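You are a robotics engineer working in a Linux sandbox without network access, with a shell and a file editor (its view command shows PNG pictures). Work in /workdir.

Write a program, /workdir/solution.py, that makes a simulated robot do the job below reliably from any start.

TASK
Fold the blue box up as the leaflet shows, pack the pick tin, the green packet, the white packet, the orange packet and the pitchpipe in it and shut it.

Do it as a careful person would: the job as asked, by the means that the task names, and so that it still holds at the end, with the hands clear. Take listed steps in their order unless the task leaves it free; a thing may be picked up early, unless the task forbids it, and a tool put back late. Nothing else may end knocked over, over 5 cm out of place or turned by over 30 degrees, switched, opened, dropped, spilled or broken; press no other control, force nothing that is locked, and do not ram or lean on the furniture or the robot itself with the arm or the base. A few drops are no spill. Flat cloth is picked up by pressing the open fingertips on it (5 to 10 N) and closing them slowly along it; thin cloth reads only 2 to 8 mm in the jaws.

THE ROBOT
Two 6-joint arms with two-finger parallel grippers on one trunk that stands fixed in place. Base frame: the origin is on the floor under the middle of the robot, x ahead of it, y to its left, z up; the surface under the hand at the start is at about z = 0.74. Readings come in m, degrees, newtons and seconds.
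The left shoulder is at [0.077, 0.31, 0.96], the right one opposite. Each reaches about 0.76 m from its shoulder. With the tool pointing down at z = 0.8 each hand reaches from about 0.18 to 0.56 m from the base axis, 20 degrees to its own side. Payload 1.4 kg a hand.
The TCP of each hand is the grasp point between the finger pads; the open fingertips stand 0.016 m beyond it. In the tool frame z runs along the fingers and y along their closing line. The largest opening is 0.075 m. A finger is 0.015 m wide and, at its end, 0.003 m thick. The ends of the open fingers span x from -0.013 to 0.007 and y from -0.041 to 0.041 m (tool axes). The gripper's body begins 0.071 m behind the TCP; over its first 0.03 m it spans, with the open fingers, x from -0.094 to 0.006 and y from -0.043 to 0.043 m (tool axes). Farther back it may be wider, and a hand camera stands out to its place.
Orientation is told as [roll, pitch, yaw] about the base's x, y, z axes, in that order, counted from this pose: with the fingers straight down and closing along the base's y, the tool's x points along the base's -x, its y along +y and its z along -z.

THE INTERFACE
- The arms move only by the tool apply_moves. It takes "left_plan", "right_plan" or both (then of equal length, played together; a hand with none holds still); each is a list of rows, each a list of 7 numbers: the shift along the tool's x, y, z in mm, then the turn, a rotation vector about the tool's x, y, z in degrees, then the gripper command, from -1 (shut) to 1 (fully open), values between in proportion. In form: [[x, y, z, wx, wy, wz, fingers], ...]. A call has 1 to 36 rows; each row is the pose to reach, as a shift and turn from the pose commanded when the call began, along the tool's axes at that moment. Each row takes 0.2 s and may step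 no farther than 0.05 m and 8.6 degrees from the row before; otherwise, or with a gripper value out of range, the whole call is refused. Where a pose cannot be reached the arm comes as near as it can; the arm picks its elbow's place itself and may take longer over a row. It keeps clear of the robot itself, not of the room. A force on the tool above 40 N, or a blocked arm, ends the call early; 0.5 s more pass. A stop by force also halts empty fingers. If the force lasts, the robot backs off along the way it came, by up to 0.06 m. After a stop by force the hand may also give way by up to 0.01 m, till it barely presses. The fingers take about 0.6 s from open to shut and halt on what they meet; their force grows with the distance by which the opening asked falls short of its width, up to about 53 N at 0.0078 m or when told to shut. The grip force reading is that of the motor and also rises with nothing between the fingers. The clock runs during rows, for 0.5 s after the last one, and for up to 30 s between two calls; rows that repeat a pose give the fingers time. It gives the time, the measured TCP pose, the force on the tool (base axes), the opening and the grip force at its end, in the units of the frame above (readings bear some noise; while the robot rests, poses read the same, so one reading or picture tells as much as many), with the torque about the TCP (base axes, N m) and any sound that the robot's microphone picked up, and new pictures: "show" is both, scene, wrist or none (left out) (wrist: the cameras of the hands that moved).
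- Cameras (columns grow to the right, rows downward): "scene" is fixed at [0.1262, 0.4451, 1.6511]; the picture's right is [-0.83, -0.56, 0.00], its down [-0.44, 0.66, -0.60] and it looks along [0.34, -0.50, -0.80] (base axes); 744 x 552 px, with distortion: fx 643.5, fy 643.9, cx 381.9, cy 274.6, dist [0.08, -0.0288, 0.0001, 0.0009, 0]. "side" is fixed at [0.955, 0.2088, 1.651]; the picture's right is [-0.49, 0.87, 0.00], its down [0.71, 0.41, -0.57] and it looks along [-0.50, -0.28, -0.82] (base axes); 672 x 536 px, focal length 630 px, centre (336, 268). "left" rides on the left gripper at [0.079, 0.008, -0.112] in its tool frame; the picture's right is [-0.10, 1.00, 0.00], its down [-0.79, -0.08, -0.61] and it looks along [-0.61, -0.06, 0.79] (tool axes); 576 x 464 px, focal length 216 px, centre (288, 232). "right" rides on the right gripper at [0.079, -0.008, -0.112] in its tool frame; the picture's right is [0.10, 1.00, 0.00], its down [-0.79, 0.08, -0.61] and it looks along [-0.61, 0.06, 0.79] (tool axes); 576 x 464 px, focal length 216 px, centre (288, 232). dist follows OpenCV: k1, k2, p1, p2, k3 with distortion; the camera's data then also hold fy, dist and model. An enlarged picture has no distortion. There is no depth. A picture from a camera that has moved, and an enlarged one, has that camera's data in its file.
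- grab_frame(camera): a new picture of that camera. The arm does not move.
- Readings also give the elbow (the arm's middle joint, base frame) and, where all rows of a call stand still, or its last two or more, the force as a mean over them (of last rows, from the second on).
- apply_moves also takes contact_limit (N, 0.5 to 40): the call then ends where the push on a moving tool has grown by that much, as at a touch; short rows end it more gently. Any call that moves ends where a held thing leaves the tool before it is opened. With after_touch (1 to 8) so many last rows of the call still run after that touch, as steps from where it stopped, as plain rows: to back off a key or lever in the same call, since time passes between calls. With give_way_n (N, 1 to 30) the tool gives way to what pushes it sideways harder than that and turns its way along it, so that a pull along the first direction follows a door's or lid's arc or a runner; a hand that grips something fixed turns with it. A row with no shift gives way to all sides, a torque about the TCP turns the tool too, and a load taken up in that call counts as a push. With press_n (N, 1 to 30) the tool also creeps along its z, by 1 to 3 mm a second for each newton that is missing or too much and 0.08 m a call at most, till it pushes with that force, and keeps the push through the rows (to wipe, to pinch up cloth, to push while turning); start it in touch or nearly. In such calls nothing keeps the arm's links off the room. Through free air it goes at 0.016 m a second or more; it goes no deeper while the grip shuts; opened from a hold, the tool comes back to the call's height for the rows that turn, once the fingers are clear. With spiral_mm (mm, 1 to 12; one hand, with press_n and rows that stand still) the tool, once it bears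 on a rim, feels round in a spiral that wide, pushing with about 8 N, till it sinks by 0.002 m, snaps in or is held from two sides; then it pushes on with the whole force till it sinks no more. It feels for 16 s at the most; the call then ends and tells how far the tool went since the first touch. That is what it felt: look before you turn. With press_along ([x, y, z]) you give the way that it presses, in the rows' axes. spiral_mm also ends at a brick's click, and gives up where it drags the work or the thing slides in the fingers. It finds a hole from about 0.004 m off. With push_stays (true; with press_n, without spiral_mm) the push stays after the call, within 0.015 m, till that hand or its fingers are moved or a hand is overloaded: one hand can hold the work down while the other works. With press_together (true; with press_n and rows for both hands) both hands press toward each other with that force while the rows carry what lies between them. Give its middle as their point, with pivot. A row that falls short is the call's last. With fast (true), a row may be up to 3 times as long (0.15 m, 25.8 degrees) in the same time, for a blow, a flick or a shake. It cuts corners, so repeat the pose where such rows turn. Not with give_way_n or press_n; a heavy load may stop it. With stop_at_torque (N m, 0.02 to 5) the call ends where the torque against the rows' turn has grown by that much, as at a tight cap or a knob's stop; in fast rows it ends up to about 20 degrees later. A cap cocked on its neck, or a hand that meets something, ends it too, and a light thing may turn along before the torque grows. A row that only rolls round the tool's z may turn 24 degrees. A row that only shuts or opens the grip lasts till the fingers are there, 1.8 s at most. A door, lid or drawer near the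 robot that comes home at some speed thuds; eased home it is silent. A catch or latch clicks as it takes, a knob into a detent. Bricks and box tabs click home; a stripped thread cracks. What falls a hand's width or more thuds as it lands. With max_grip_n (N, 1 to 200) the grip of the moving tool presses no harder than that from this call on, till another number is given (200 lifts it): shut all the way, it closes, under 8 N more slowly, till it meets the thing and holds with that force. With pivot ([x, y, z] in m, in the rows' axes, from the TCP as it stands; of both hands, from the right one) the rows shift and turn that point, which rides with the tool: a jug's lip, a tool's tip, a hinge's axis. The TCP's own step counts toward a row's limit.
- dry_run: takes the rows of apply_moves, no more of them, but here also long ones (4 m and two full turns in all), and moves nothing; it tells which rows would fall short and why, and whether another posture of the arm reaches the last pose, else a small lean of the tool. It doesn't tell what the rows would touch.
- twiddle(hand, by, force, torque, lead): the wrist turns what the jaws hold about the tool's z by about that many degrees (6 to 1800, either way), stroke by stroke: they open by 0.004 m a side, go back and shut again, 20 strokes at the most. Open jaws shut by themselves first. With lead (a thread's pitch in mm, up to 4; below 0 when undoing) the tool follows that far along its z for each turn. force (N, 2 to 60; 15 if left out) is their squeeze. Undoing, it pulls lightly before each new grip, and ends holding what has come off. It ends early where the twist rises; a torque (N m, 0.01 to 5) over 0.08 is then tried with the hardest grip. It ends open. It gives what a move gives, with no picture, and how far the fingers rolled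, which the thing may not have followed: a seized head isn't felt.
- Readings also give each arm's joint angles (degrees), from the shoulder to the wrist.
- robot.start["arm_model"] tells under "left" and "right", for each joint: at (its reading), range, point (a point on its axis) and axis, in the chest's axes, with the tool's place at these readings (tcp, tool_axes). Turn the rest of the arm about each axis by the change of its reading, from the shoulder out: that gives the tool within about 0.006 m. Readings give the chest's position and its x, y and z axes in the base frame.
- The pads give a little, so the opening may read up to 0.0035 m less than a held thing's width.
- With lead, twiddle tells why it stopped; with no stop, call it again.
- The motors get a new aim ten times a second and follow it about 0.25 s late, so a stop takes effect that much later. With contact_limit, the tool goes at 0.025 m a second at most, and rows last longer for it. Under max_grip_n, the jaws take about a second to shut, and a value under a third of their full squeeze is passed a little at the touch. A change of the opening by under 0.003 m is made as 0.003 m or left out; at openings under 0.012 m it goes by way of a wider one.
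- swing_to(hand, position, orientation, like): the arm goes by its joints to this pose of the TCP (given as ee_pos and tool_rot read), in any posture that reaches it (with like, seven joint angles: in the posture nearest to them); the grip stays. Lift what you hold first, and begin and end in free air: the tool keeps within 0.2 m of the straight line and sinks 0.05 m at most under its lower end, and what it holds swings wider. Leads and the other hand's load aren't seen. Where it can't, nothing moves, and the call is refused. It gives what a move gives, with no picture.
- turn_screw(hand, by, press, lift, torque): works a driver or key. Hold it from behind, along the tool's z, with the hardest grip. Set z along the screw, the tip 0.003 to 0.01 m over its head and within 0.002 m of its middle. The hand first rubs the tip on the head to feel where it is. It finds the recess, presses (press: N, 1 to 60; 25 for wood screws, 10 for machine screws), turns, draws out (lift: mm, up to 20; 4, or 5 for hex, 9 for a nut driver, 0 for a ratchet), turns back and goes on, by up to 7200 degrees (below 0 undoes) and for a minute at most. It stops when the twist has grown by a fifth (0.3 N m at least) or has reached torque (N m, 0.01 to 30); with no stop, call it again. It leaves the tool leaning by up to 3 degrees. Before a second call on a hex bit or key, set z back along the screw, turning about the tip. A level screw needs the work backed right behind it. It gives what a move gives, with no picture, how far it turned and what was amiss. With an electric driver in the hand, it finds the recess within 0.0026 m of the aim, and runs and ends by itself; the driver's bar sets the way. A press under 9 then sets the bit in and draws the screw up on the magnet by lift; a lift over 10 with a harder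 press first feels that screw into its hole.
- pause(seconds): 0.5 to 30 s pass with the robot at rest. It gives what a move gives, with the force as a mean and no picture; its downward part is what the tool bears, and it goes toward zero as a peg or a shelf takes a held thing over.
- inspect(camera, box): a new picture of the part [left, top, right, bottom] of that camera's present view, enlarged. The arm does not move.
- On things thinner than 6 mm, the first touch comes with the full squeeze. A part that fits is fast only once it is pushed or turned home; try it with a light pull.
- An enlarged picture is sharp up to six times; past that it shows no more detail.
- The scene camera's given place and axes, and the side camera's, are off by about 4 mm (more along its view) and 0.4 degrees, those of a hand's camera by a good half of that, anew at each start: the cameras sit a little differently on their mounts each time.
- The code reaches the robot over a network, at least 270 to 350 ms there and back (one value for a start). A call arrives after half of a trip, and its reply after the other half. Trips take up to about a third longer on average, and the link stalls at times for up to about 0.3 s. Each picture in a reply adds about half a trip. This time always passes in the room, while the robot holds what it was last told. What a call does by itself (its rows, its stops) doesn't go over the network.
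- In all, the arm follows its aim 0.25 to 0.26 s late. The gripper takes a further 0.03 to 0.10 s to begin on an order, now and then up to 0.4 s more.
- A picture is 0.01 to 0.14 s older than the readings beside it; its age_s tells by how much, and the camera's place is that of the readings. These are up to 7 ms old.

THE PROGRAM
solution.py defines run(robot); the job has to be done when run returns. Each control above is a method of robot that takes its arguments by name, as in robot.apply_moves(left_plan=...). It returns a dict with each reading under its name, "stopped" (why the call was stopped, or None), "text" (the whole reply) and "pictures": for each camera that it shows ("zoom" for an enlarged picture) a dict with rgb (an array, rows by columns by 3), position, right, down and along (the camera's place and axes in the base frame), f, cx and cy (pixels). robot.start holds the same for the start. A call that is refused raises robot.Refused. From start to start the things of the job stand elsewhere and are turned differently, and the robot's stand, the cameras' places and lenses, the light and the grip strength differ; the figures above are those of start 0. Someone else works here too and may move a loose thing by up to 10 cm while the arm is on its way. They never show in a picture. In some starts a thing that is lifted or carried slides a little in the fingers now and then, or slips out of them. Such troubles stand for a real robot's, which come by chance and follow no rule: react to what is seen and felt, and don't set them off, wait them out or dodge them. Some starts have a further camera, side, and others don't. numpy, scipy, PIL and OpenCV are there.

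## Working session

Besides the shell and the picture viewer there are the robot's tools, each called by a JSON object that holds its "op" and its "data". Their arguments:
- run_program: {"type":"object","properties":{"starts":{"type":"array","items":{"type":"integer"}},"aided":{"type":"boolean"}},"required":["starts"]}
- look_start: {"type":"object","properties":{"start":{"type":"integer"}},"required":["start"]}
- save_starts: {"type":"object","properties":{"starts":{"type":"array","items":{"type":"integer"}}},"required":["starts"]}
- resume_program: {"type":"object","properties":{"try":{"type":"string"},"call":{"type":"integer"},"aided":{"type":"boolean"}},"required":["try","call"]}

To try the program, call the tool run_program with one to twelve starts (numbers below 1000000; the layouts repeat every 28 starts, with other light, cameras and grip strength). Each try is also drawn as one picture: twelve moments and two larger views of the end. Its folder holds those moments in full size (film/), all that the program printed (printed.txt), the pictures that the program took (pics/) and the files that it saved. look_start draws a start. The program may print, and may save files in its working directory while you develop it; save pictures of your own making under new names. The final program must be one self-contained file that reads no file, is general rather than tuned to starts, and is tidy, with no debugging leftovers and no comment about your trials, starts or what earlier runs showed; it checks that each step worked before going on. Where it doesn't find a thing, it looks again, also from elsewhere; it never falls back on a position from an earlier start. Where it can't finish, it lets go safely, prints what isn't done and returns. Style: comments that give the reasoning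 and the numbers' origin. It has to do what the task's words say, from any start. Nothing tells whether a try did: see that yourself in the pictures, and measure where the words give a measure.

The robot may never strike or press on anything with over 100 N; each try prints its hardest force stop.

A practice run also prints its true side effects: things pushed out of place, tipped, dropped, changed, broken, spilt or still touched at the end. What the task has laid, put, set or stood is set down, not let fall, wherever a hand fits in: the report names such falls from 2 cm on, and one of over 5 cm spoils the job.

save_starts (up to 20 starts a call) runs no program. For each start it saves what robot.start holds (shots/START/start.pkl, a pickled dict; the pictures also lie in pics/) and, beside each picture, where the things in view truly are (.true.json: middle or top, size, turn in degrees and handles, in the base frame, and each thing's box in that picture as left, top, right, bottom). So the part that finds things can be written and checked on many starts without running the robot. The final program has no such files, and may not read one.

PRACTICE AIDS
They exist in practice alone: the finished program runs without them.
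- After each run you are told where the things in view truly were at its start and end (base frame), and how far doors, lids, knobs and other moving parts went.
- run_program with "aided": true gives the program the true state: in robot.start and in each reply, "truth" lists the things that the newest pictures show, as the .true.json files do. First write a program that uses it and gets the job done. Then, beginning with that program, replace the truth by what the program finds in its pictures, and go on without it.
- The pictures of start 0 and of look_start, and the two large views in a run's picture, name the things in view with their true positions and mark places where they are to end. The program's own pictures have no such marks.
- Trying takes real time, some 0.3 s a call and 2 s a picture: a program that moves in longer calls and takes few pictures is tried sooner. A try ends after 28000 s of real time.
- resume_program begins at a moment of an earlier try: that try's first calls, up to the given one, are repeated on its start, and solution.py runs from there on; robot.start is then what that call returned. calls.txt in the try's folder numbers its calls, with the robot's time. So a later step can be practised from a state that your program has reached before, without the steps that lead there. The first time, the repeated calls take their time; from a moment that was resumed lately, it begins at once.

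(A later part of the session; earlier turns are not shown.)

View /workdir/v/a.jpg

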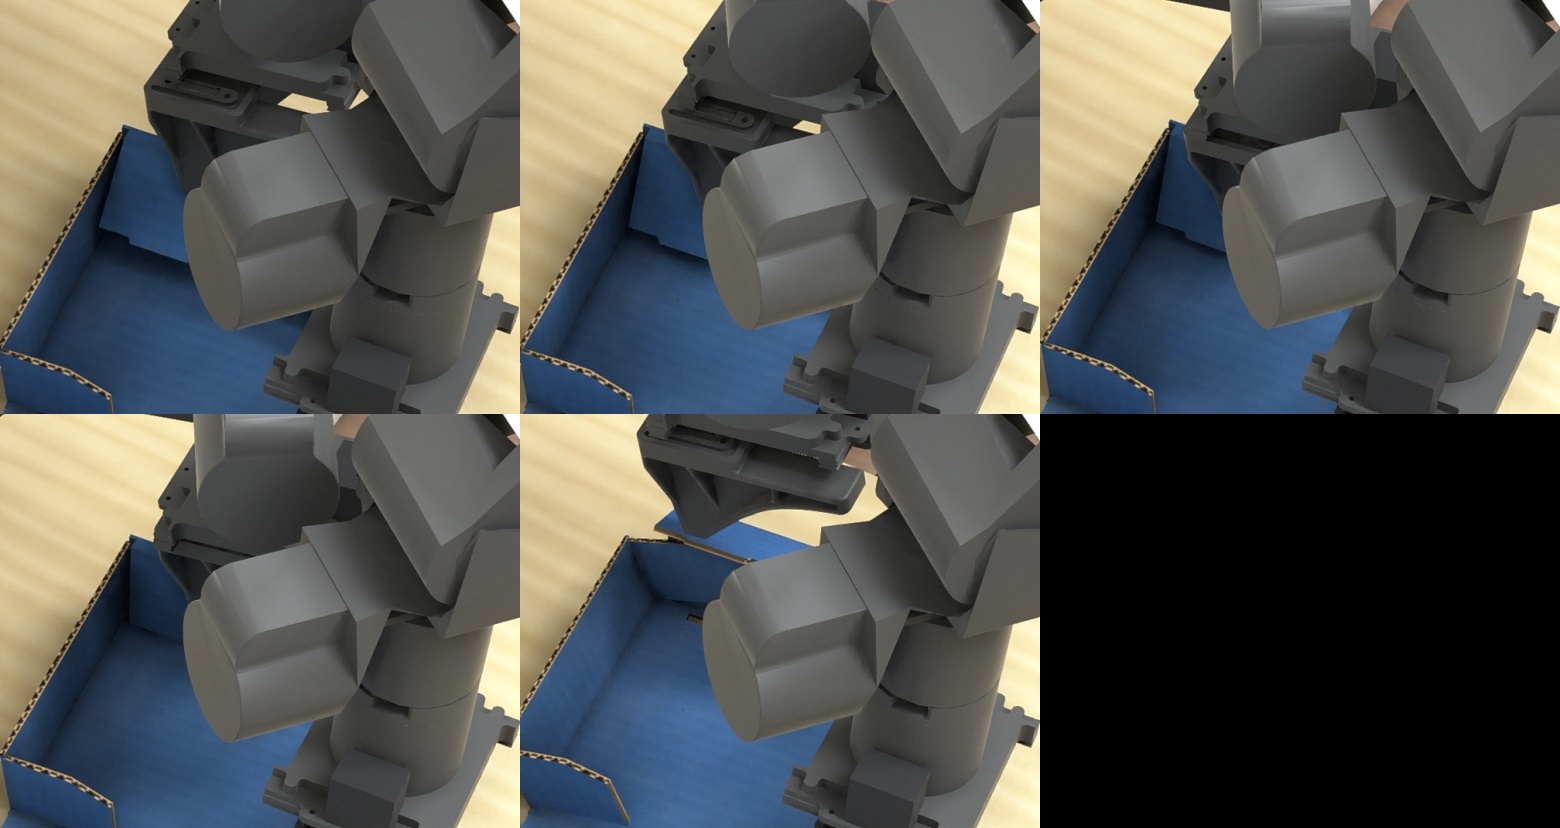

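```bash
cd /workdir && ls -la . src exp tools && wc -l src/* exp/*.py
```

```text
.:
total 80
drwxr-xr-x 11 agent agent  4096 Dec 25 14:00 .
drwxr-xr-x 22 root  root   4096 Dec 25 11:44 ..
drwxr-xr-x  2 agent agent  4096 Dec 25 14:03 __pycache__
-rwxr-xr-x  1 agent agent    83 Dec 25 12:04 b.sh
drwxr-xr-x  3 agent agent  4096 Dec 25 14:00 exp
-rwxr-xr-x  1 agent agent   458 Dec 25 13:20 last.sh
drwxr-xr-x  2 agent agent  4096 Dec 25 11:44 pics
drwxr-xr-x 40 agent agent  4096 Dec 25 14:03 runs
drwxr-xr-x 34 agent agent  4096 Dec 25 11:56 shots
-rw-r--r--  1 agent agent 21046 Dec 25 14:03 solution.py
drwxr-xr-x  2 agent agent  4096 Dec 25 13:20 src
drwxr-xr-x  3 agent agent  4096 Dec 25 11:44 start0
drwxr-xr-x  2 agent agent  4096 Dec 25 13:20 tools
drwxr-xr-x  2 agent agent  4096 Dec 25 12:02 v

exp:
total 84
drwxr-xr-x  3 agent agent 4096 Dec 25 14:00 .
drwxr-xr-x 11 agent agent 4096 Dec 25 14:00 ..
-rw-r--r--  1 agent agent 4043 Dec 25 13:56 dev.py
-rw-r--r--  1 agent agent 1070 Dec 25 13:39 dr.py
-rw-r--r--  1 agent agent  851 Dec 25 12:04 e1.py
-rw-r--r--  1 agent agent  670 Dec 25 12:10 e2.py
-rw-r--r--  1 agent agent 1049 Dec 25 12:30 e3.py
-rw-r--r--  1 agent agent  879 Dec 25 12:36 e4.py
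-rw-r--r--  1 agent agent  833 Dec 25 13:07 e5.py
-rw-r--r--  1 agent agent 1221 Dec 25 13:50 lib.py
-rw-r--r--  1 agent agent 5604 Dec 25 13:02 rig0.py
-rw-r--r--  1 agent agent  833 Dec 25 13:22 s1.py
-rw-r--r--  1 agent agent 1378 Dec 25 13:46 s2.py
-rw-r--r--  1 agent agent 1477 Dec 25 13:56 s3.py
-rw-r--r--  1 agent agent 1789 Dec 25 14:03 s4.py
drwxr-xr-x  2 agent agent 4096 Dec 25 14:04 state
-rw-r--r--  1 agent agent 1574 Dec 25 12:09 t_cal.py
-rw-r--r--  1 agent agent 1957 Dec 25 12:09 t_cal2.py
-rw-r--r--  1 agent agent 1980 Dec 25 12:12 t_cal3.py
-rw-r--r--  1 agent agent  698 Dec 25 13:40 t_dry.py

src:
total 40
drwxr-xr-x  2 agent agent 4096 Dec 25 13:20 .
drwxr-xr-x 11 agent agent 4096 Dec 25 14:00 ..
-rw-r--r--  1 agent agent 4307 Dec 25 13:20 10_geom.py
-rw-r--r--  1 agent agent 4239 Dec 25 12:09 20_box.py
-rw-r--r--  1 agent agent 6241 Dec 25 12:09 30_vision.py
-rw-r--r--  1 agent agent 5447 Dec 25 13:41 40_hands.py

tools:
total 20
drwxr-xr-x  2 agent agent 4096 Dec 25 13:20 .
drwxr-xr-x 11 agent agent 4096 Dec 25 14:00 ..
-rw-r--r--  1 agent agent 4718 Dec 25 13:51 fake.py
-rw-r--r--  1 agent agent 1548 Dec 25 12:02 u.py
  124 src/10_geom.py
   87 src/20_box.py
  125 src/30_vision.py
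  113 src/40_hands.py
   70 exp/dev.py
   21 exp/dr.py
   19 exp/e1.py
   15 exp/e2.py
   19 exp/e3.py
   16 exp/e4.py
   17 exp/e5.py
   24 exp/lib.py
   98 exp/rig0.py
   17 exp/s1.py
   28 exp/s2.py
   22 exp/s3.py
   28 exp/s4.py
   27 exp/t_cal.py
   32 exp/t_cal2.py
   38 exp/t_cal3.py
   11 exp/t_dry.py
  951 total
```

```bash
cd /workdir && cat src/10_geom.py src/20_box.py src/40_hands.py
```

```text
import dataclasses
import itertools
import math

import cv2
import numpy as np
from scipy.optimize import least_squares
from scipy.spatial.transform import Rotation

MM = 1e-3
HANDS = ('left', 'right')
TOOL_DOWN = np.diag([-1.0, 1.0, -1.0])  # the tool's axes at roll = pitch = yaw = 0


# --------------------------------------------------------------------------- geometry

def rot(axis, degrees):
    """Rotation matrix about a unit axis (Rodrigues)."""
    x, y, z = axis
    k = np.array([[0, -z, y], [z, 0, -x], [-y, x, 0]], float)
    a = math.radians(degrees)
    return np.eye(3) + math.sin(a) * k + (1 - math.cos(a)) * (k @ k)


def rot_z(degrees):
    return rot((0, 0, 1), degrees)


def rot_vec(degrees):
    return cv2.Rodrigues(np.radians(np.asarray(degrees, float)))[0]


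def vec_rot(matrix):
    return Rotation.from_matrix(matrix).as_rotvec(degrees=True)


def pose(position=(0, 0, 0), axes=np.eye(3)):
    t = np.eye(4)
    t[:3, :3], t[:3, 3] = axes, position
    return t


def inverse(t):
    return pose(-t[:3, :3].T @ t[:3, 3], t[:3, :3].T)


def apply(t, points):
    return np.asarray(points, float) @ t[:3, :3].T + t[:3, 3]


def turn_about(point, axis, degrees):
    r = rot(axis, degrees)
    return pose(point - r @ point, r)


def unit(v):
    v = np.asarray(v, float)
    return v / np.linalg.norm(v, axis=-1, keepdims=True)


def wrap(degrees, period=360):
    return (degrees + period / 2) % period - period / 2


def blend(a, b, s):
    """The pose a share s of the way from a to b."""
    turn = vec_rot(a[:3, :3].T @ b[:3, :3])
    return pose(a[:3, 3] + s * (b[:3, 3] - a[:3, 3]), a[:3, :3] @ rot_vec(s * turn))


def gap(a, b):
    """Distance (m) and turn (degrees) between two poses."""
    return np.linalg.norm(a[:3, 3] - b[:3, 3]), np.linalg.norm(vec_rot(a[:3, :3].T @ b[:3, :3]))


def read_pose(reply, hand):
    axes = Rotation.from_euler('xyz', reply[hand + '_tool_rot'], degrees=True).as_matrix()
    return pose(reply[hand + '_ee_pos'], axes @ TOOL_DOWN)


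class Chain:
    """One arm's kinematics, from robot.start['arm_model'] (its third joint is a dummy)."""
    USED = [0, 1, 3, 4, 5, 6]

    def __init__(self, start, hand):
        model = start['arm_model'][hand]
        chest = pose(start['chest position'], np.array(start['chest axes']).T)
        self.at = np.array(model['at'])[self.USED]
        self.low, self.high = np.array(model['range'])[self.USED].T
        self.points = apply(chest, np.array(model['point'])[self.USED])
        self.axes = unit(np.array(model['axis'])[self.USED] @ chest[:3, :3].T)
        axes = Rotation.from_matrix(np.array(model['tool_axes']).T).as_matrix()
        self.tool = chest @ pose(model['tcp'], axes)

    def forward(self, q):
        """The tool's pose, and a point and the direction of each joint's axis."""
        t, points, axes = np.eye(4), [], []
        for point, axis, angle in zip(self.points, self.axes, q - self.at):
            points.append(apply(t, point))
            axes.append(t[:3, :3] @ axis)
            t = t @ turn_about(point, axis, angle)
        return t @ self.tool, np.array(points), np.array(axes)

    def guess(self, goal):
        """A posture near the one for this pose: the arm turned toward it, the wrist rolled."""
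        toward = goal[:3, 3] - 0.2 * goal[:3, 2] - self.points[0]
        swing = math.degrees(math.atan2(toward[1], toward[0]))
        yaw = math.degrees(math.atan2(-goal[0, 1], goal[1, 1]))
        return np.array([swing, 35, 110, 25, 90, np.clip(wrap(swing - yaw), -110, 110)])

    def solve(self, goal, q, margin=2.0):
        """Joint angles for a pose by damped least squares, and whether they reach it."""
        q = np.array(q, float)
        for _ in range(40):
            t, points, axes = self.forward(q)
            turn = np.radians(vec_rot(goal[:3, :3] @ t[:3, :3].T))
            error = np.r_[goal[:3, 3] - t[:3, 3], 0.2 * turn]
            if np.linalg.norm(error) < 1e-4:
                return q, True
            jac = np.vstack([np.cross(axes, t[:3, 3] - points).T, 0.2 * axes.T])
            step = np.degrees(np.linalg.solve(jac.T @ jac + 1e-5 * np.eye(6), jac.T @ error))
            step *= min(1.0, 25 / np.abs(step).max())
            q = np.clip(q + step, self.low + margin, self.high - margin)
        return q, False


# --------------------------------------------------------------------------- the box

# The blank in its own frame, in mm, measured in rectified close-ups: the origin is on the table
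# under the floor's middle, x points to the lid, y to the left. The creases lie in the middle of
# the card's thickness. A panel is (parent, point on its crease, the crease's direction, outline);
# a positive angle lifts it off the table.
CARD = 3.0


def make_panels():
    def both_halves(half):
        return half + [(x, -y) for x, y in reversed(half)]

    panels = {
        'floor': (None, None, None, both_halves([(-71.5, 86.5), (71.5, 86.5)])),
        'front': ('floor', (-71.5, 0), (0, 1), both_halves([(-118.6, 87.5), (-71.5, 87.5)])),
        'top': ('front', (-118.6, 0), (0, 1), both_halves([(-125.3, 83.4), (-118.6, 83.4)])),
        'inner': ('top', (-125.3, 0), (0, 1), both_halves(
            [(-170.7, 29), (-173.7, 31), (-173.7, 63), (-170.7, 65), (-170.7, 80.4), (-125.3, 83.2)])),
        'back': ('floor', (71.5, 0), (0, -1), both_halves([(71.5, 86.5), (119, 86.5)])),
        'lid': ('back', (119, 0), (0, -1), both_halves([(119, 81.8), (251.5, 81.8)])),
        'flap': ('lid', (251.5, 0), (0, -1), both_halves([(251.5, 76.5), (289.9, 65)])),
    }
    for side, s in (('left', 1), ('right', -1)):
        def mirrored(points):
            return [(x, s * y) for x, y in points][::s]

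        panels[side + ' side'] = ('floor', (0, s * 86.5), (s, 0), mirrored(
            [(-69, 86.5), (-69, 133.2), (69, 133.2), (69, 86.5)]))
        panels[side + ' front ear'] = (side + ' side', (-68, 0), (0, 1), mirrored(
            [(-128.4, 89.4), (-128.4, 121), (-108.3, 131.4), (-68, 131.4), (-68, 89.4)]))
        panels[side + ' back ear'] = (side + ' side', (68, 0), (0, -1), mirrored(
            [(68, 89.4), (68, 131.4), (103, 131.4), (122.4, 121), (122.4, 89.4)]))
        panels[side + ' wing'] = ('lid', (0, s * 81.8), (s, 0), mirrored(
            [(125, 81.8), (126.8, 90.3), (131.6, 97.4), (140.2, 104.8), (151.6, 112.4),
             (167.5, 120.3), (229.4, 120.3), (244.3, 81.8)]))
    return {name: (parent, point and np.array([*point, CARD / 2]) * MM,
                   axis and np.array([*axis, 0.0]), np.array(outline, float) * MM)
            for name, (parent, point, axis, outline) in panels.items()}


PANELS = make_panels()
SLOTS = [np.array([(-67, s * 29), (-62.8, s * 29), (-62.8, s * 66), (-67, s * 66)])[::s] * MM
         for s in (1, -1)]


def panel_poses(angles):
    """For each panel, the motion from its place in the flat blank to its folded place."""
    poses = {}
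    for name, (parent, point, axis, _) in PANELS.items():
        poses[name] = np.eye(4) if parent is None else \
            poses[parent] @ turn_about(point, axis, angles.get(name, 0.0))
    return poses


def inside(outline, xy):
    """Which points lie within an outline (crossing count)."""
    a, b = outline, np.roll(outline, -1, 0)
    x, y = xy[..., 0, None], xy[..., 1, None]
    crossing = a[:, 0] + (y - a[:, 1]) * (b[:, 0] - a[:, 0]) / (b[:, 1] - a[:, 1] + 1e-12)
    return (((a[:, 1] > y) != (b[:, 1] > y)) & (x < crossing)).sum(-1) % 2 == 1


def rim_samples(spacing=0.004):
    """Points along each panel's rim: (points, outward directions, is it a cut and not a crease)."""
    rims = {}
    for name, (*_, outline) in PANELS.items():
        points, outward = [], []
        for loop in [outline] + (SLOTS if name == 'floor' else []):
            for a, b in zip(loop, np.roll(loop, -1, 0)):
                n = int(np.linalg.norm(b - a) / spacing)
                points += [a + (b - a) * (i + 0.5) / n for i in range(n)]
                outward += [unit([a[1] - b[1], b[0] - a[0]])] * n
        points, outward = np.array(points), np.array(outward)
        beyond = points + 0.0012 * outward
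        crease = np.any([inside(other[3], beyond) for key, other in PANELS.items()
                         if key != name and key != 'floor'], 0)
        if name != 'floor':
            crease |= inside(PANELS['floor'][3], beyond)
        zeros = np.zeros((len(points), 1))
        rims[name] = np.hstack([points, zeros + CARD / 2 * MM]), np.hstack([outward, zeros]), ~crease
    return rims


RIMS = rim_samples()


# --------------------------------------------------------------------------- the hands

TIP = pose([0, 0, 14.5 * MM])  # the fingers' ends, seen from the TCP
OPEN = 75.0
# N m per radian, from how far each joint gave way while a hand pressed on the table.
STIFFNESS = np.array([260, 350, 200, 48, 15, 11.0])
SIGN = {'left': 1, 'right': -1}
OTHER = {'left': 'right', 'right': 'left'}


class Trouble(Exception):
    """A step did not work."""


@dataclasses.dataclass(frozen=True)
class Tip:
    """Where the fingers' ends are to be, in a frame that lies on the table (mm, degrees, N)."""
    place: tuple
    lean: tuple = (0, 0)  # how far the wrist leans toward the frame's x and y
    yaw: float = 0.0  # at 0 the fingers close along y, and the camera stands out toward -x
    width: float = 0.0
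    finger: int = 0  # place is that of the pad on the tool's +y or -y side; 0: midway between them
    push: tuple = (0, 0, 0)  # on the work

    def but(self, **changes):
        return dataclasses.replace(self, **changes)

    def shifted(self, *by):
        return self.but(place=np.add(self.place, by), push=(0, 0, 0))

    def pose(self, frame):
        nod, tilt, _ = rot_z(-self.yaw) @ [*self.lean, 0]
        axes = rot_z(self.yaw) @ rot((1, 0, 0), -tilt) @ rot((0, 1, 0), nod) @ TOOL_DOWN
        middle = self.place - axes[:, 1] * self.finger * self.width / 2
        return frame @ pose(middle * MM, axes)


class Hands:
    """Moves the hands to true poses: it allows for the joints' offsets and for their softness."""

    def __init__(self, robot):
        self.robot, self.reply = robot, robot.start
        self.chain = {h: Chain(robot.start, h) for h in HANDS}
        self.offset = {h: np.zeros(6) for h in HANDS}
        self.aim = {h: read_pose(robot.start, h) for h in HANDS}
        self.opening = {h: self.width(h) for h in HANDS}

    def width(self, hand):
        return self.reply[hand + '_grip_width'] / MM

    def joints(self, hand):
        """The joint angles as read, made exact from the finer reading of the pose."""
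        coarse = np.array(self.reply[hand + '_joint angles'])[Chain.USED]
        return self.chain[hand].solve(read_pose(self.reply, hand), coarse, margin=-2)[0]

    def tip(self, hand):
        return self.chain[hand].forward(self.joints(hand) + self.offset[hand])[0] @ TIP

    def posture(self, hand, tip, frame):
        """The joint readings that give this tip, or None where the arm doesn't reach it."""
        chain = self.chain[hand]
        goal = tip.pose(frame) @ inverse(TIP)
        q, ok = chain.solve(goal, chain.guess(goal), margin=-5)
        if ok and any(tip.push):
            _, points, axes = chain.forward(q)
            arms = np.cross(axes, apply(frame, np.multiply(tip.place, MM)) - points)
            q = q + np.degrees(arms @ (frame[:3, :3] @ tip.push) / STIFFNESS)
        q = q - self.offset[hand]
        return q if ok and np.all((q > chain.low + 0.5) & (q < chain.high - 0.5)) else None

    def command(self, hand, tip, frame):
        q = self.posture(hand, tip, frame)
        if q is None:
            raise Trouble(f'the {hand} hand does not reach {np.round(tip.pose(frame)[:3, 3], 3)}')
        return self.chain[hand].forward(q)[0]

    def go(self, frame, ways, step=30.0, turn=8.0, dwell=0.0, **options):
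        """Lead the hands in step through their lists of tips, by at most `step` mm a row."""
        rows = {h: [] for h in ways}
        last = {h: (self.aim[h], self.opening[h]) for h in ways}
        for k in range(max(map(len, ways.values()))):
            tips = {h: way[min(k, len(way) - 1)] for h, way in ways.items()}
            goal = {h: (self.command(h, tip, frame), tip.width) for h, tip in tips.items()}
            count = 1
            for h in ways:
                shift, angle = gap(last[h][0] @ TIP, goal[h][0] @ TIP)
                # The jaws close by some 25 mm in a row's time; 15 leaves them a reserve.
                count = max(count, shift / MM / step, angle / turn,
                            abs(max(goal[h][1], 0) - max(last[h][1], 0)) / min(step, 15))
            for share in np.arange(1, math.ceil(count) + 1) / math.ceil(count):
                for h in ways:
                    (a, wide_a), (b, wide_b) = last[h], goal[h]
                    rows[h].append((blend(a, b, share), wide_a + share * (wide_b - wide_a)))
            last = goal
        self.play({h: r + [r[-1]] * round(dwell / 0.2) for h, r in rows.items()}, **options)

    def grip(self, hand, width, force=200, dwell=0.4):
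        self.play({hand: [(self.aim[hand], width)] * (1 + round(dwell / 0.2))}, max_grip_n=force)

    def play(self, rows, **options):
        for first in range(0, len(next(iter(rows.values()))), 36):
            plans = {}
            for h in rows:
                steps = [(inverse(self.aim[h]) @ t, w) for t, w in rows[h][first:first + 36]]
                plans[h + '_plan'] = [[*(t[:3, 3] / MM).tolist(), *vec_rot(t[:3, :3]).tolist(),
                                       float(np.clip(2 * w / OPEN - 1, -1, 1))] for t, w in steps]
                self.aim[h], self.opening[h] = rows[h][first:first + 36][-1]
            self.reply = self.robot.apply_moves(**plans, **options)
            if self.reply['stopped'] or 'out of reach' in self.reply['text']:
                self.aim = {h: read_pose(self.reply, h) for h in HANDS}
                raise Trouble(self.reply['stopped'] or 'an arm fell short')
```

```bash
cd /workdir && cat exp/dev.py exp/lib.py exp/s1.py exp/s2.py exp/s3.py exp/s4.py; cat b.sh last.sh
```

```text
# ---- dev only
np.set_printoptions(suppress=True,linewidth=200)
OFF0={'left':np.array([0.96,-0.59,1.37,-2.32,1.68,0.79]),'right':np.array([0.73,-0.56,1.09,-2.01,1.43,-0.5])}
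import pickle,time,os
ABBR={'left side':'ls','right side':'rs','left front ear':'lfe','right front ear':'rfe','left back ear':'lbe','right back ear':'rbe','front wall':'front','wall top':'top','inner wall':'inner','back wall':'back','lid':'lid','left lid wing':'lw','right lid wing':'rw'}
class Counted:
    """counts calls, as calls.txt does"""
    def __init__(s,robot,n=0): s.r=robot; s.n=n; s.start=dict(robot.start); s.Refused=robot.Refused
    def __getattr__(s,k):
        f=getattr(s.r,k)
        def g(**kw):
            r=f(**kw); s.n+=1; s.last=r
            for l in r['text'].split('\n'):
                if 'short' in l or 'sound' in l or 'heard' in l: print('   !',l[:200])
            return r
        return g
class Dev:
    def __init__(s,robot,n=0,start=0):
        st=pickle.load(open(f'/workdir/shots/{start}/start.pkl','rb')); s.st=st
        s.fake=type(robot).__name__=='Fake'; s.robot=Counted(robot,n); s.robot.start.setdefault('arm_model',st['arm_model'])
        s.hands=Hands(s.robot); s.hands.offset=OFF0; s.seen={}; s.setbox()
        if n and s.fake:
            for h in HANDS:
                t=Tip((0,SIGN[h]*110,110),(-10,SIGN[h]*10)); robot.q[h]=s.hands.posture(h,t,s.box); robot.T[h]=s.hands.aim[h]=s.hands.command(h,t,s.box)
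        elif n:
            f=f'/workdir/exp/state/{n}.pkl'
            for k in range(n,n-4,-1):
                f=f'/workdir/exp/state/{k}.pkl'
                if os.path.exists(f): break
            if os.path.exists(f): s.hands.aim,s.hands.opening,s.seen,s.box=pickle.load(open(f,'rb'))
            else: print('no state')
            for h in HANDS:
                if gap(s.hands.aim[h],read_pose(s.hands.reply,h))[0]>0.03: print('resync',h); s.hands.aim[h]=read_pose(s.hands.reply,h)
    def truth(s): return {t['name']:t for t in s.hands.reply.get('truth',[])}
    def setbox(s):
        bx=s.truth().get('blue box')
        if bx: s.box=pose([*bx['centre'][:2],0.74],rot_z(bx['yaw']+90))
    def rep(s,tag=''):
        if s.fake: return s.robot.r.report(tag)
        r=s.hands.reply; tr=s.truth(); bx=tr.get('blue box',{}); ch=''
        for k,t in tr.items():
            if 'now' in t:
                k=ABBR.get(k[9:],k[9:])
                if abs(t['now']-s.seen.get(k,0))>=1.5: ch+=f" {k}:{t['now']:.0f}"; s.seen[k]=t['now']
        o=''
        for h in HANDS:
            p=(inverse(s.box)@s.hands.tip(h))[:3,3]*1000
            if p[2]<120: o+=f" {h[0]}({p[0]:.0f},{p[1]:.0f},{p[2]:.0f})w{s.hands.width(h):.0f}F{tuple(int(round(x)) for x in s.box[:3,:3].T@r[h+'_ft_force'])}".replace(', ',',')
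        c=apply(inverse(s.box),bx['centre'])*1000 if bx else [0,0,0]
        dy=wrap(bx.get('yaw',0)+90-math.degrees(math.atan2(s.box[1,0],s.box[0,0])))
        print(s.robot.n,tag,o,(f"box({c[0]:.0f},{c[1]:.0f},{c[2]:.0f}){dy:.0f}/{bx.get('tilt')}" if max(abs(c[0]),abs(c[1]),abs(dy),c[2]-2)>1.5 else ''),ch)
        s.save()
    def go(s,tag=None,step=30,turn=8,dwell=0,**ways):
        ways={h:(w if isinstance(w,list) else [w]) for h,w in ways.items()}
        try: s.hands.go(s.box,ways,step,turn,dwell)
        except Trouble as e:
            print('TROUBLE',tag,e)
            if not s.fake: s.rep(tag); raise
        if tag is not None: s.rep(tag)
        elif not s.fake: s.save()
    def save(s): pickle.dump((s.hands.aim,s.hands.opening,s.seen,s.box),open(f'state{s.robot.n}.pkl','wb'))
    def z(s,cam,p,w):
        if s.fake: return
        pic=s.st['pictures'][cam]; d=apply(s.box,np.array(p)*MM)-pic['position']; z=d@pic['along']
        u=pic['cx']+pic['f']*(d@pic['right'])/z; v=pic['cy']+pic['f']*(d@pic['down'])/z; w=w*MM*pic['f']/z; H,W=pic['rgb'].shape[:2]
        s.robot.inspect(camera=cam,box=[max(0,int(u-w)),max(0,int(v-w*.75)),min(W,int(u+w)),min(H,int(v+w*.75))])
    def w(s,h,box=(60,20,516,360)):
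        if not s.fake: s.robot.inspect(camera=h,box=list(box))
def on_panel(name,angles,a,b,off):
    return apply(panel_poses(angles)[name],np.array([a,b,-off])*MM)/MM
def hold(d,h,p=(0,50),lean=26,f=22,yaw=0,la=-5):
    s=SIGN[h]; t=Tip((p[0],s*p[1],3),(la,s*lean),-s*yaw)
    d.go(**{h:[t.shifted(0,0,20)]})
    d.go('hold',step=8,**{h:[t,t.but(push=(0,0,-f))]})
    return t
def plift(d,h,edge,out,yaw,grip=15,p0=13,p1=22,extra=(0,0),top=(15,30),name=None,high=70):
    """edge: point on the panel's free edge; out: outward direction"""
    H=d.hands; out=np.array(out,float); finger=-int(np.sign((rot_z(yaw)[:2,1]@out)))
    def L(roll,z,f=0,w=72,cmd=None):
        p=np.array(edge)+out*(5-72+(72-w)/2)
        return Tip((*p,z),tuple(-roll*out+extra),yaw,w,finger,(0,0,-f))
    d.go(**{h:[L(0,high),L(-5,12)]})
    d.go('down',step=8,**{h:[L(-5,4),L(-5,4,p0)]})
    H.grip(h,0,grip); d.rep('shut'); w=H.width(h)
    ang=0
    if w>36:
        for ang in top:
            t=L(ang,3,p1,w); H.play({h:[(blend(H.aim[h],H.command(h,t,d.box),k/3),0) for k in(1,2,3)]+[(H.command(h,t,d.box),0)]*(10 if ang==top[-1] else 0)}); d.rep(ang)
            if H.width(h)<36: break
    H.opening[h]=w
    d.go(**{h:L(ang,10,0,w).but(width=72)},dwell=0.4)
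    d.go('lifted',**{h:L(ang/2,high)})
def side_way(s):
    W=[]
    for b,z,lean,n,th in ((130,5,25,0,20),(119,20,25,3,45),(101,28,22,4,70),(90,33,18,5,90),(75,35,14,6,115),(63,28,10,9,140)):
        t=math.radians(th); f=(0,-s*n*math.sin(t),min(0,n*math.cos(t)))
        W.append(Tip((0,s*b,z),(0,s*lean),push=f))
    return W
def run(robot):
    d=Dev(robot,40); H=d.hands
    d.rep('start')
    both=lambda f:{h:f(SIGN[h]) for h in HANDS}
    d.go('over',**both(lambda s:Tip((0,s*148,70),(0,s*25))))
    d.go('down',step=20,**both(lambda s:Tip((0,s*145,6),(0,s*25))))
    d.go('70',step=8,**both(lambda s:side_way(s)[:3]))
    d.go('140',step=8,dwell=3,**both(lambda s:side_way(s)[3:]))
    d.z('side',(0,0,20),200)
    d.go('off',step=15,**both(lambda s:[Tip((0,s*80,42),(0,s*12)),Tip((0,s*105,50),(0,s*15)),Tip((0,s*120,90),(0,s*15))]))
    d.z('side',(0,0,20),200)
def ear_way(h,e):
    s=SIGN[h]; r=44 if e<0 else 41
    def t(psi,z,lean,f=0,r=r):
        a=math.radians(psi)
        return Tip((e*(68+r*math.cos(a)),s*(89-r*math.sin(a)),z),(-16 if e>0 else -np.clip(8+psi/3,5,26),s*lean),push=(-e*f*math.sin(a),-s*f*math.cos(a),0))
    first=t(-22,9,30,r=50)
    return [first.shifted(0,15*s,55),first,t(0,9,30),t(20,10,30,1.5),t(40,12,30,3),t(60,19,24,4),t(80,27,16,4),t(100,32,8,4),t(118,23,0,4),t(135,14,-2,5,38)],[t(115,12,0),t(90,11,8),t(65,11,12),t(45,12,15),t(45,70,15)]
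def hold(d,h,p=(0,50),lean=26,f=22):
    s=SIGN[h]; t=Tip((p[0],s*p[1],3),(-5,s*lean))
    d.go(**{h:[t.shifted(0,0,20)]})
    d.go('hold',step=8,**{h:[t,t.but(push=(0,0,-f))]})
    return t
def run(robot):
    d=Dev(robot,47); H=d.hands
    for h in HANDS:
        o=OTHER[h]; s=SIGN[h]
        d.go(**{o:[Tip((0,-s*60,80),(0,-s*25)),Tip((-20,-s*30,70),(0,-s*26))],h:Tip((0,s*120,85),(-10,s*20))})
        for e in(-1,1):
            W,back=ear_way(h,e)
            t=hold(d,o,(-35 if e<0 else 12,28)); d.setbox()
            d.go('in',**{h:W[:2]})
            for k in ((2,5),(5,7),(7,8),(8,9)):
                d.go(k,step=10,**{h:W[k[0]:k[1]]}); 
            d.go('squeeze',step=10,dwell=3,**{h:W[-1]})
            d.go('off',step=15,**{h:back})
            d.go(**{o:t.shifted(0,0,20)})
        d.go(**{o:t.shifted(0,0,70)})
        d.z('side',(0,0,20),170)
def run(robot):
    d=Dev(robot,102); H=d.hands; d.rep('start')
    H.grip('right',0,200)
    d.setbox()
    t=hold(d,"left",(15,35),yaw=35)
    def F(front,curl,lean=-20,w=0,f=0,r=33,off=3):
        p=on_panel('inner',{'front':front,'top':curl/2,'inner':curl/2},-125.3-r,-45,off); a=math.radians(front+curl)
        return Tip(p,(lean,0),90,w,-1,(f*math.sin(a),0,min(0,f*math.cos(a))))
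    def E(ang,r,lean=-14,over=7):
        a=math.radians(ang); return Tip((-125.3-r*math.cos(a)-2.5,-45,max(2.5,1.5+48.4*math.sin(a)-over)),(lean,0),90,0,-1)
    d.go('entry',right=[E(10,58).shifted(0,0,50),E(10,58)])
    d.go('a0',step=6,right=[E(10,41)])
    d.go('a1',step=6,right=[E(20,41),E(35,41,-18)])
    d.go('a2',step=8,right=[E(50,41,-20,9),E(65,41,-20,11)])
    d.go('b',step=10,right=[F(15,55,f=2),F(35,55,f=2),F(50,55,f=2)]); d.z('side',(-100,0,20),170)
    d.go('c',step=10,right=[F(70,58,f=3),F(88,65,-15,20,f=3)]); d.z('side',(-100,0,20),170)
    d.go(left=[t.shifted(0,0,15),t.shifted(10,25,60),t.shifted(20,70,90)])
    d.go('d',step=10,right=[F(92,90,-5,55,f=4)]); d.z('side',(-100,0,20),170)
    d.go('e',step=10,right=[F(92,120,0,52,f=5,off=2)]); d.z('side',(-100,0,20),170)
    d.go('f',step=10,right=[F(92,150,0,32,f=3,off=1)]); d.z('side',(-100,0,20),170)
    d.go('g',step=10,dwell=1,right=[Tip((-68,-45,14),(0,0),90,0)]); d.z('side',(-100,0,20),170)
    d.go('off',right=[Tip((-68,-45,14),(0,0),90,40),Tip((-68,-45,90),(0,0),90,40)]); d.z('side',(-100,0,20),170)
def pinch_side(d,h,a=5):
    s=SIGN[h]; H=d.hands
    t=Tip((a,s*87.5,3),(-8,s*14),0,34)
    d.go(**{h:[t.shifted(0,s*15,65),t.shifted(0,s*2,10)]})
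    t=t.but(place=(a,s*86.5,3),lean=(-8,0),width=0)
    d.go('pinch',step=8,**{h:[t.but(width=16),t.but(width=10,push=(0,0,-14)),t.but(push=(0,0,-14))]},dwell=0.4)
    return t
def run(robot):
    d=Dev(robot,102); H=d.hands; d.rep('start'); H.grip('right',0,200); d.setbox()
    d.go(left=Tip((15,100,85),(-8,14),0,30))
    t=pinch_side(d,'left')
    def E(ang,r,lean=-14,over=7):
        a=math.radians(ang); return Tip((-125.3-r*math.cos(a)-2.5,-45,max(2.5,1.5+48.4*math.sin(a)-over)),(lean,0),90,0,-1)
    def F(front,curl,lean=-20,w=0,f=0,r=35,off=3,pull=0):
        top=max(curl*.25,curl-90)
        p=on_panel('inner',{'front':front,'top':top,'inner':curl-top},-125.3-r,-45,off); a=math.radians(front+curl)
        return Tip(p,(lean,-8),90,w,-1,(f*math.sin(a)-pull,0,min(0,f*math.cos(a))))
    d.go('entry',right=[E(10,58).shifted(0,0,50),E(10,58)])
    d.go('a',step=7,right=[E(10,41),E(20,41),E(35,41,-18),E(50,41,-20,9),E(65,41,-20,11)])
    d.go('b',step=10,right=[F(15,55,f=2),F(35,55,f=2),F(50,55,f=2)])
    d.go('c',step=10,right=[F(65,65,-18,f=3),F(74,80,-12,20,f=4)])
    for k,a in enumerate(((78,95,-8,45,6,35,2,3),(80,105,-5,55,8,35,2,4),(82,118,-5,55,8,35,2,4),(84,135,-3,50,7,35,2,2))):
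        d.go(a,step=8,right=F(*a)); 
        if k>1: d.z('side',(-70,-20,20),130)
        if H.reply['right_ft_force'][2]>22: return
    d.go('f',step=10,right=[F(88,155,0,30,f=3,off=1)]); d.z('side',(-70,-20,20),130)
    d.go('g',step=10,dwell=1,right=[Tip((-68,-45,14),(0,-8),90,0)]); d.z('side',(-70,-20,20),130)
    d.go('off',right=[Tip((-68,-45,14),(0,-8),90,40),Tip((-68,-55,90),(0,-8),90,40)]); d.z('side',(-70,-20,20),130)
#!/bin/bash
cd /workdir; cat "$@" > solution.py; python3 -m py_compile solution.py
#!/bin/bash
cd /workdir; d=$(ls -d runs/*|tail -1); echo $d; date +%T
for f in $d/state*.pkl; do [ -f $f ] && cp $f exp/state/$(basename $f|sed s/state//); done
[ -n "$1" ] && cut -c1-200 $d/printed.txt | tail -$1
python3 - $d <<'P'
import sys; sys.path.insert(0,'/workdir/tools')
from u import *
f=sorted(glob.glob(sys.argv[1]+'/pics/*zoom.png'))[1:][-9:]
if f: sheet(f,'/workdir/v/a.jpg',2 if len(f) in(2,4) else min(len(f),3),520); print(len(f),'pics')
P
```

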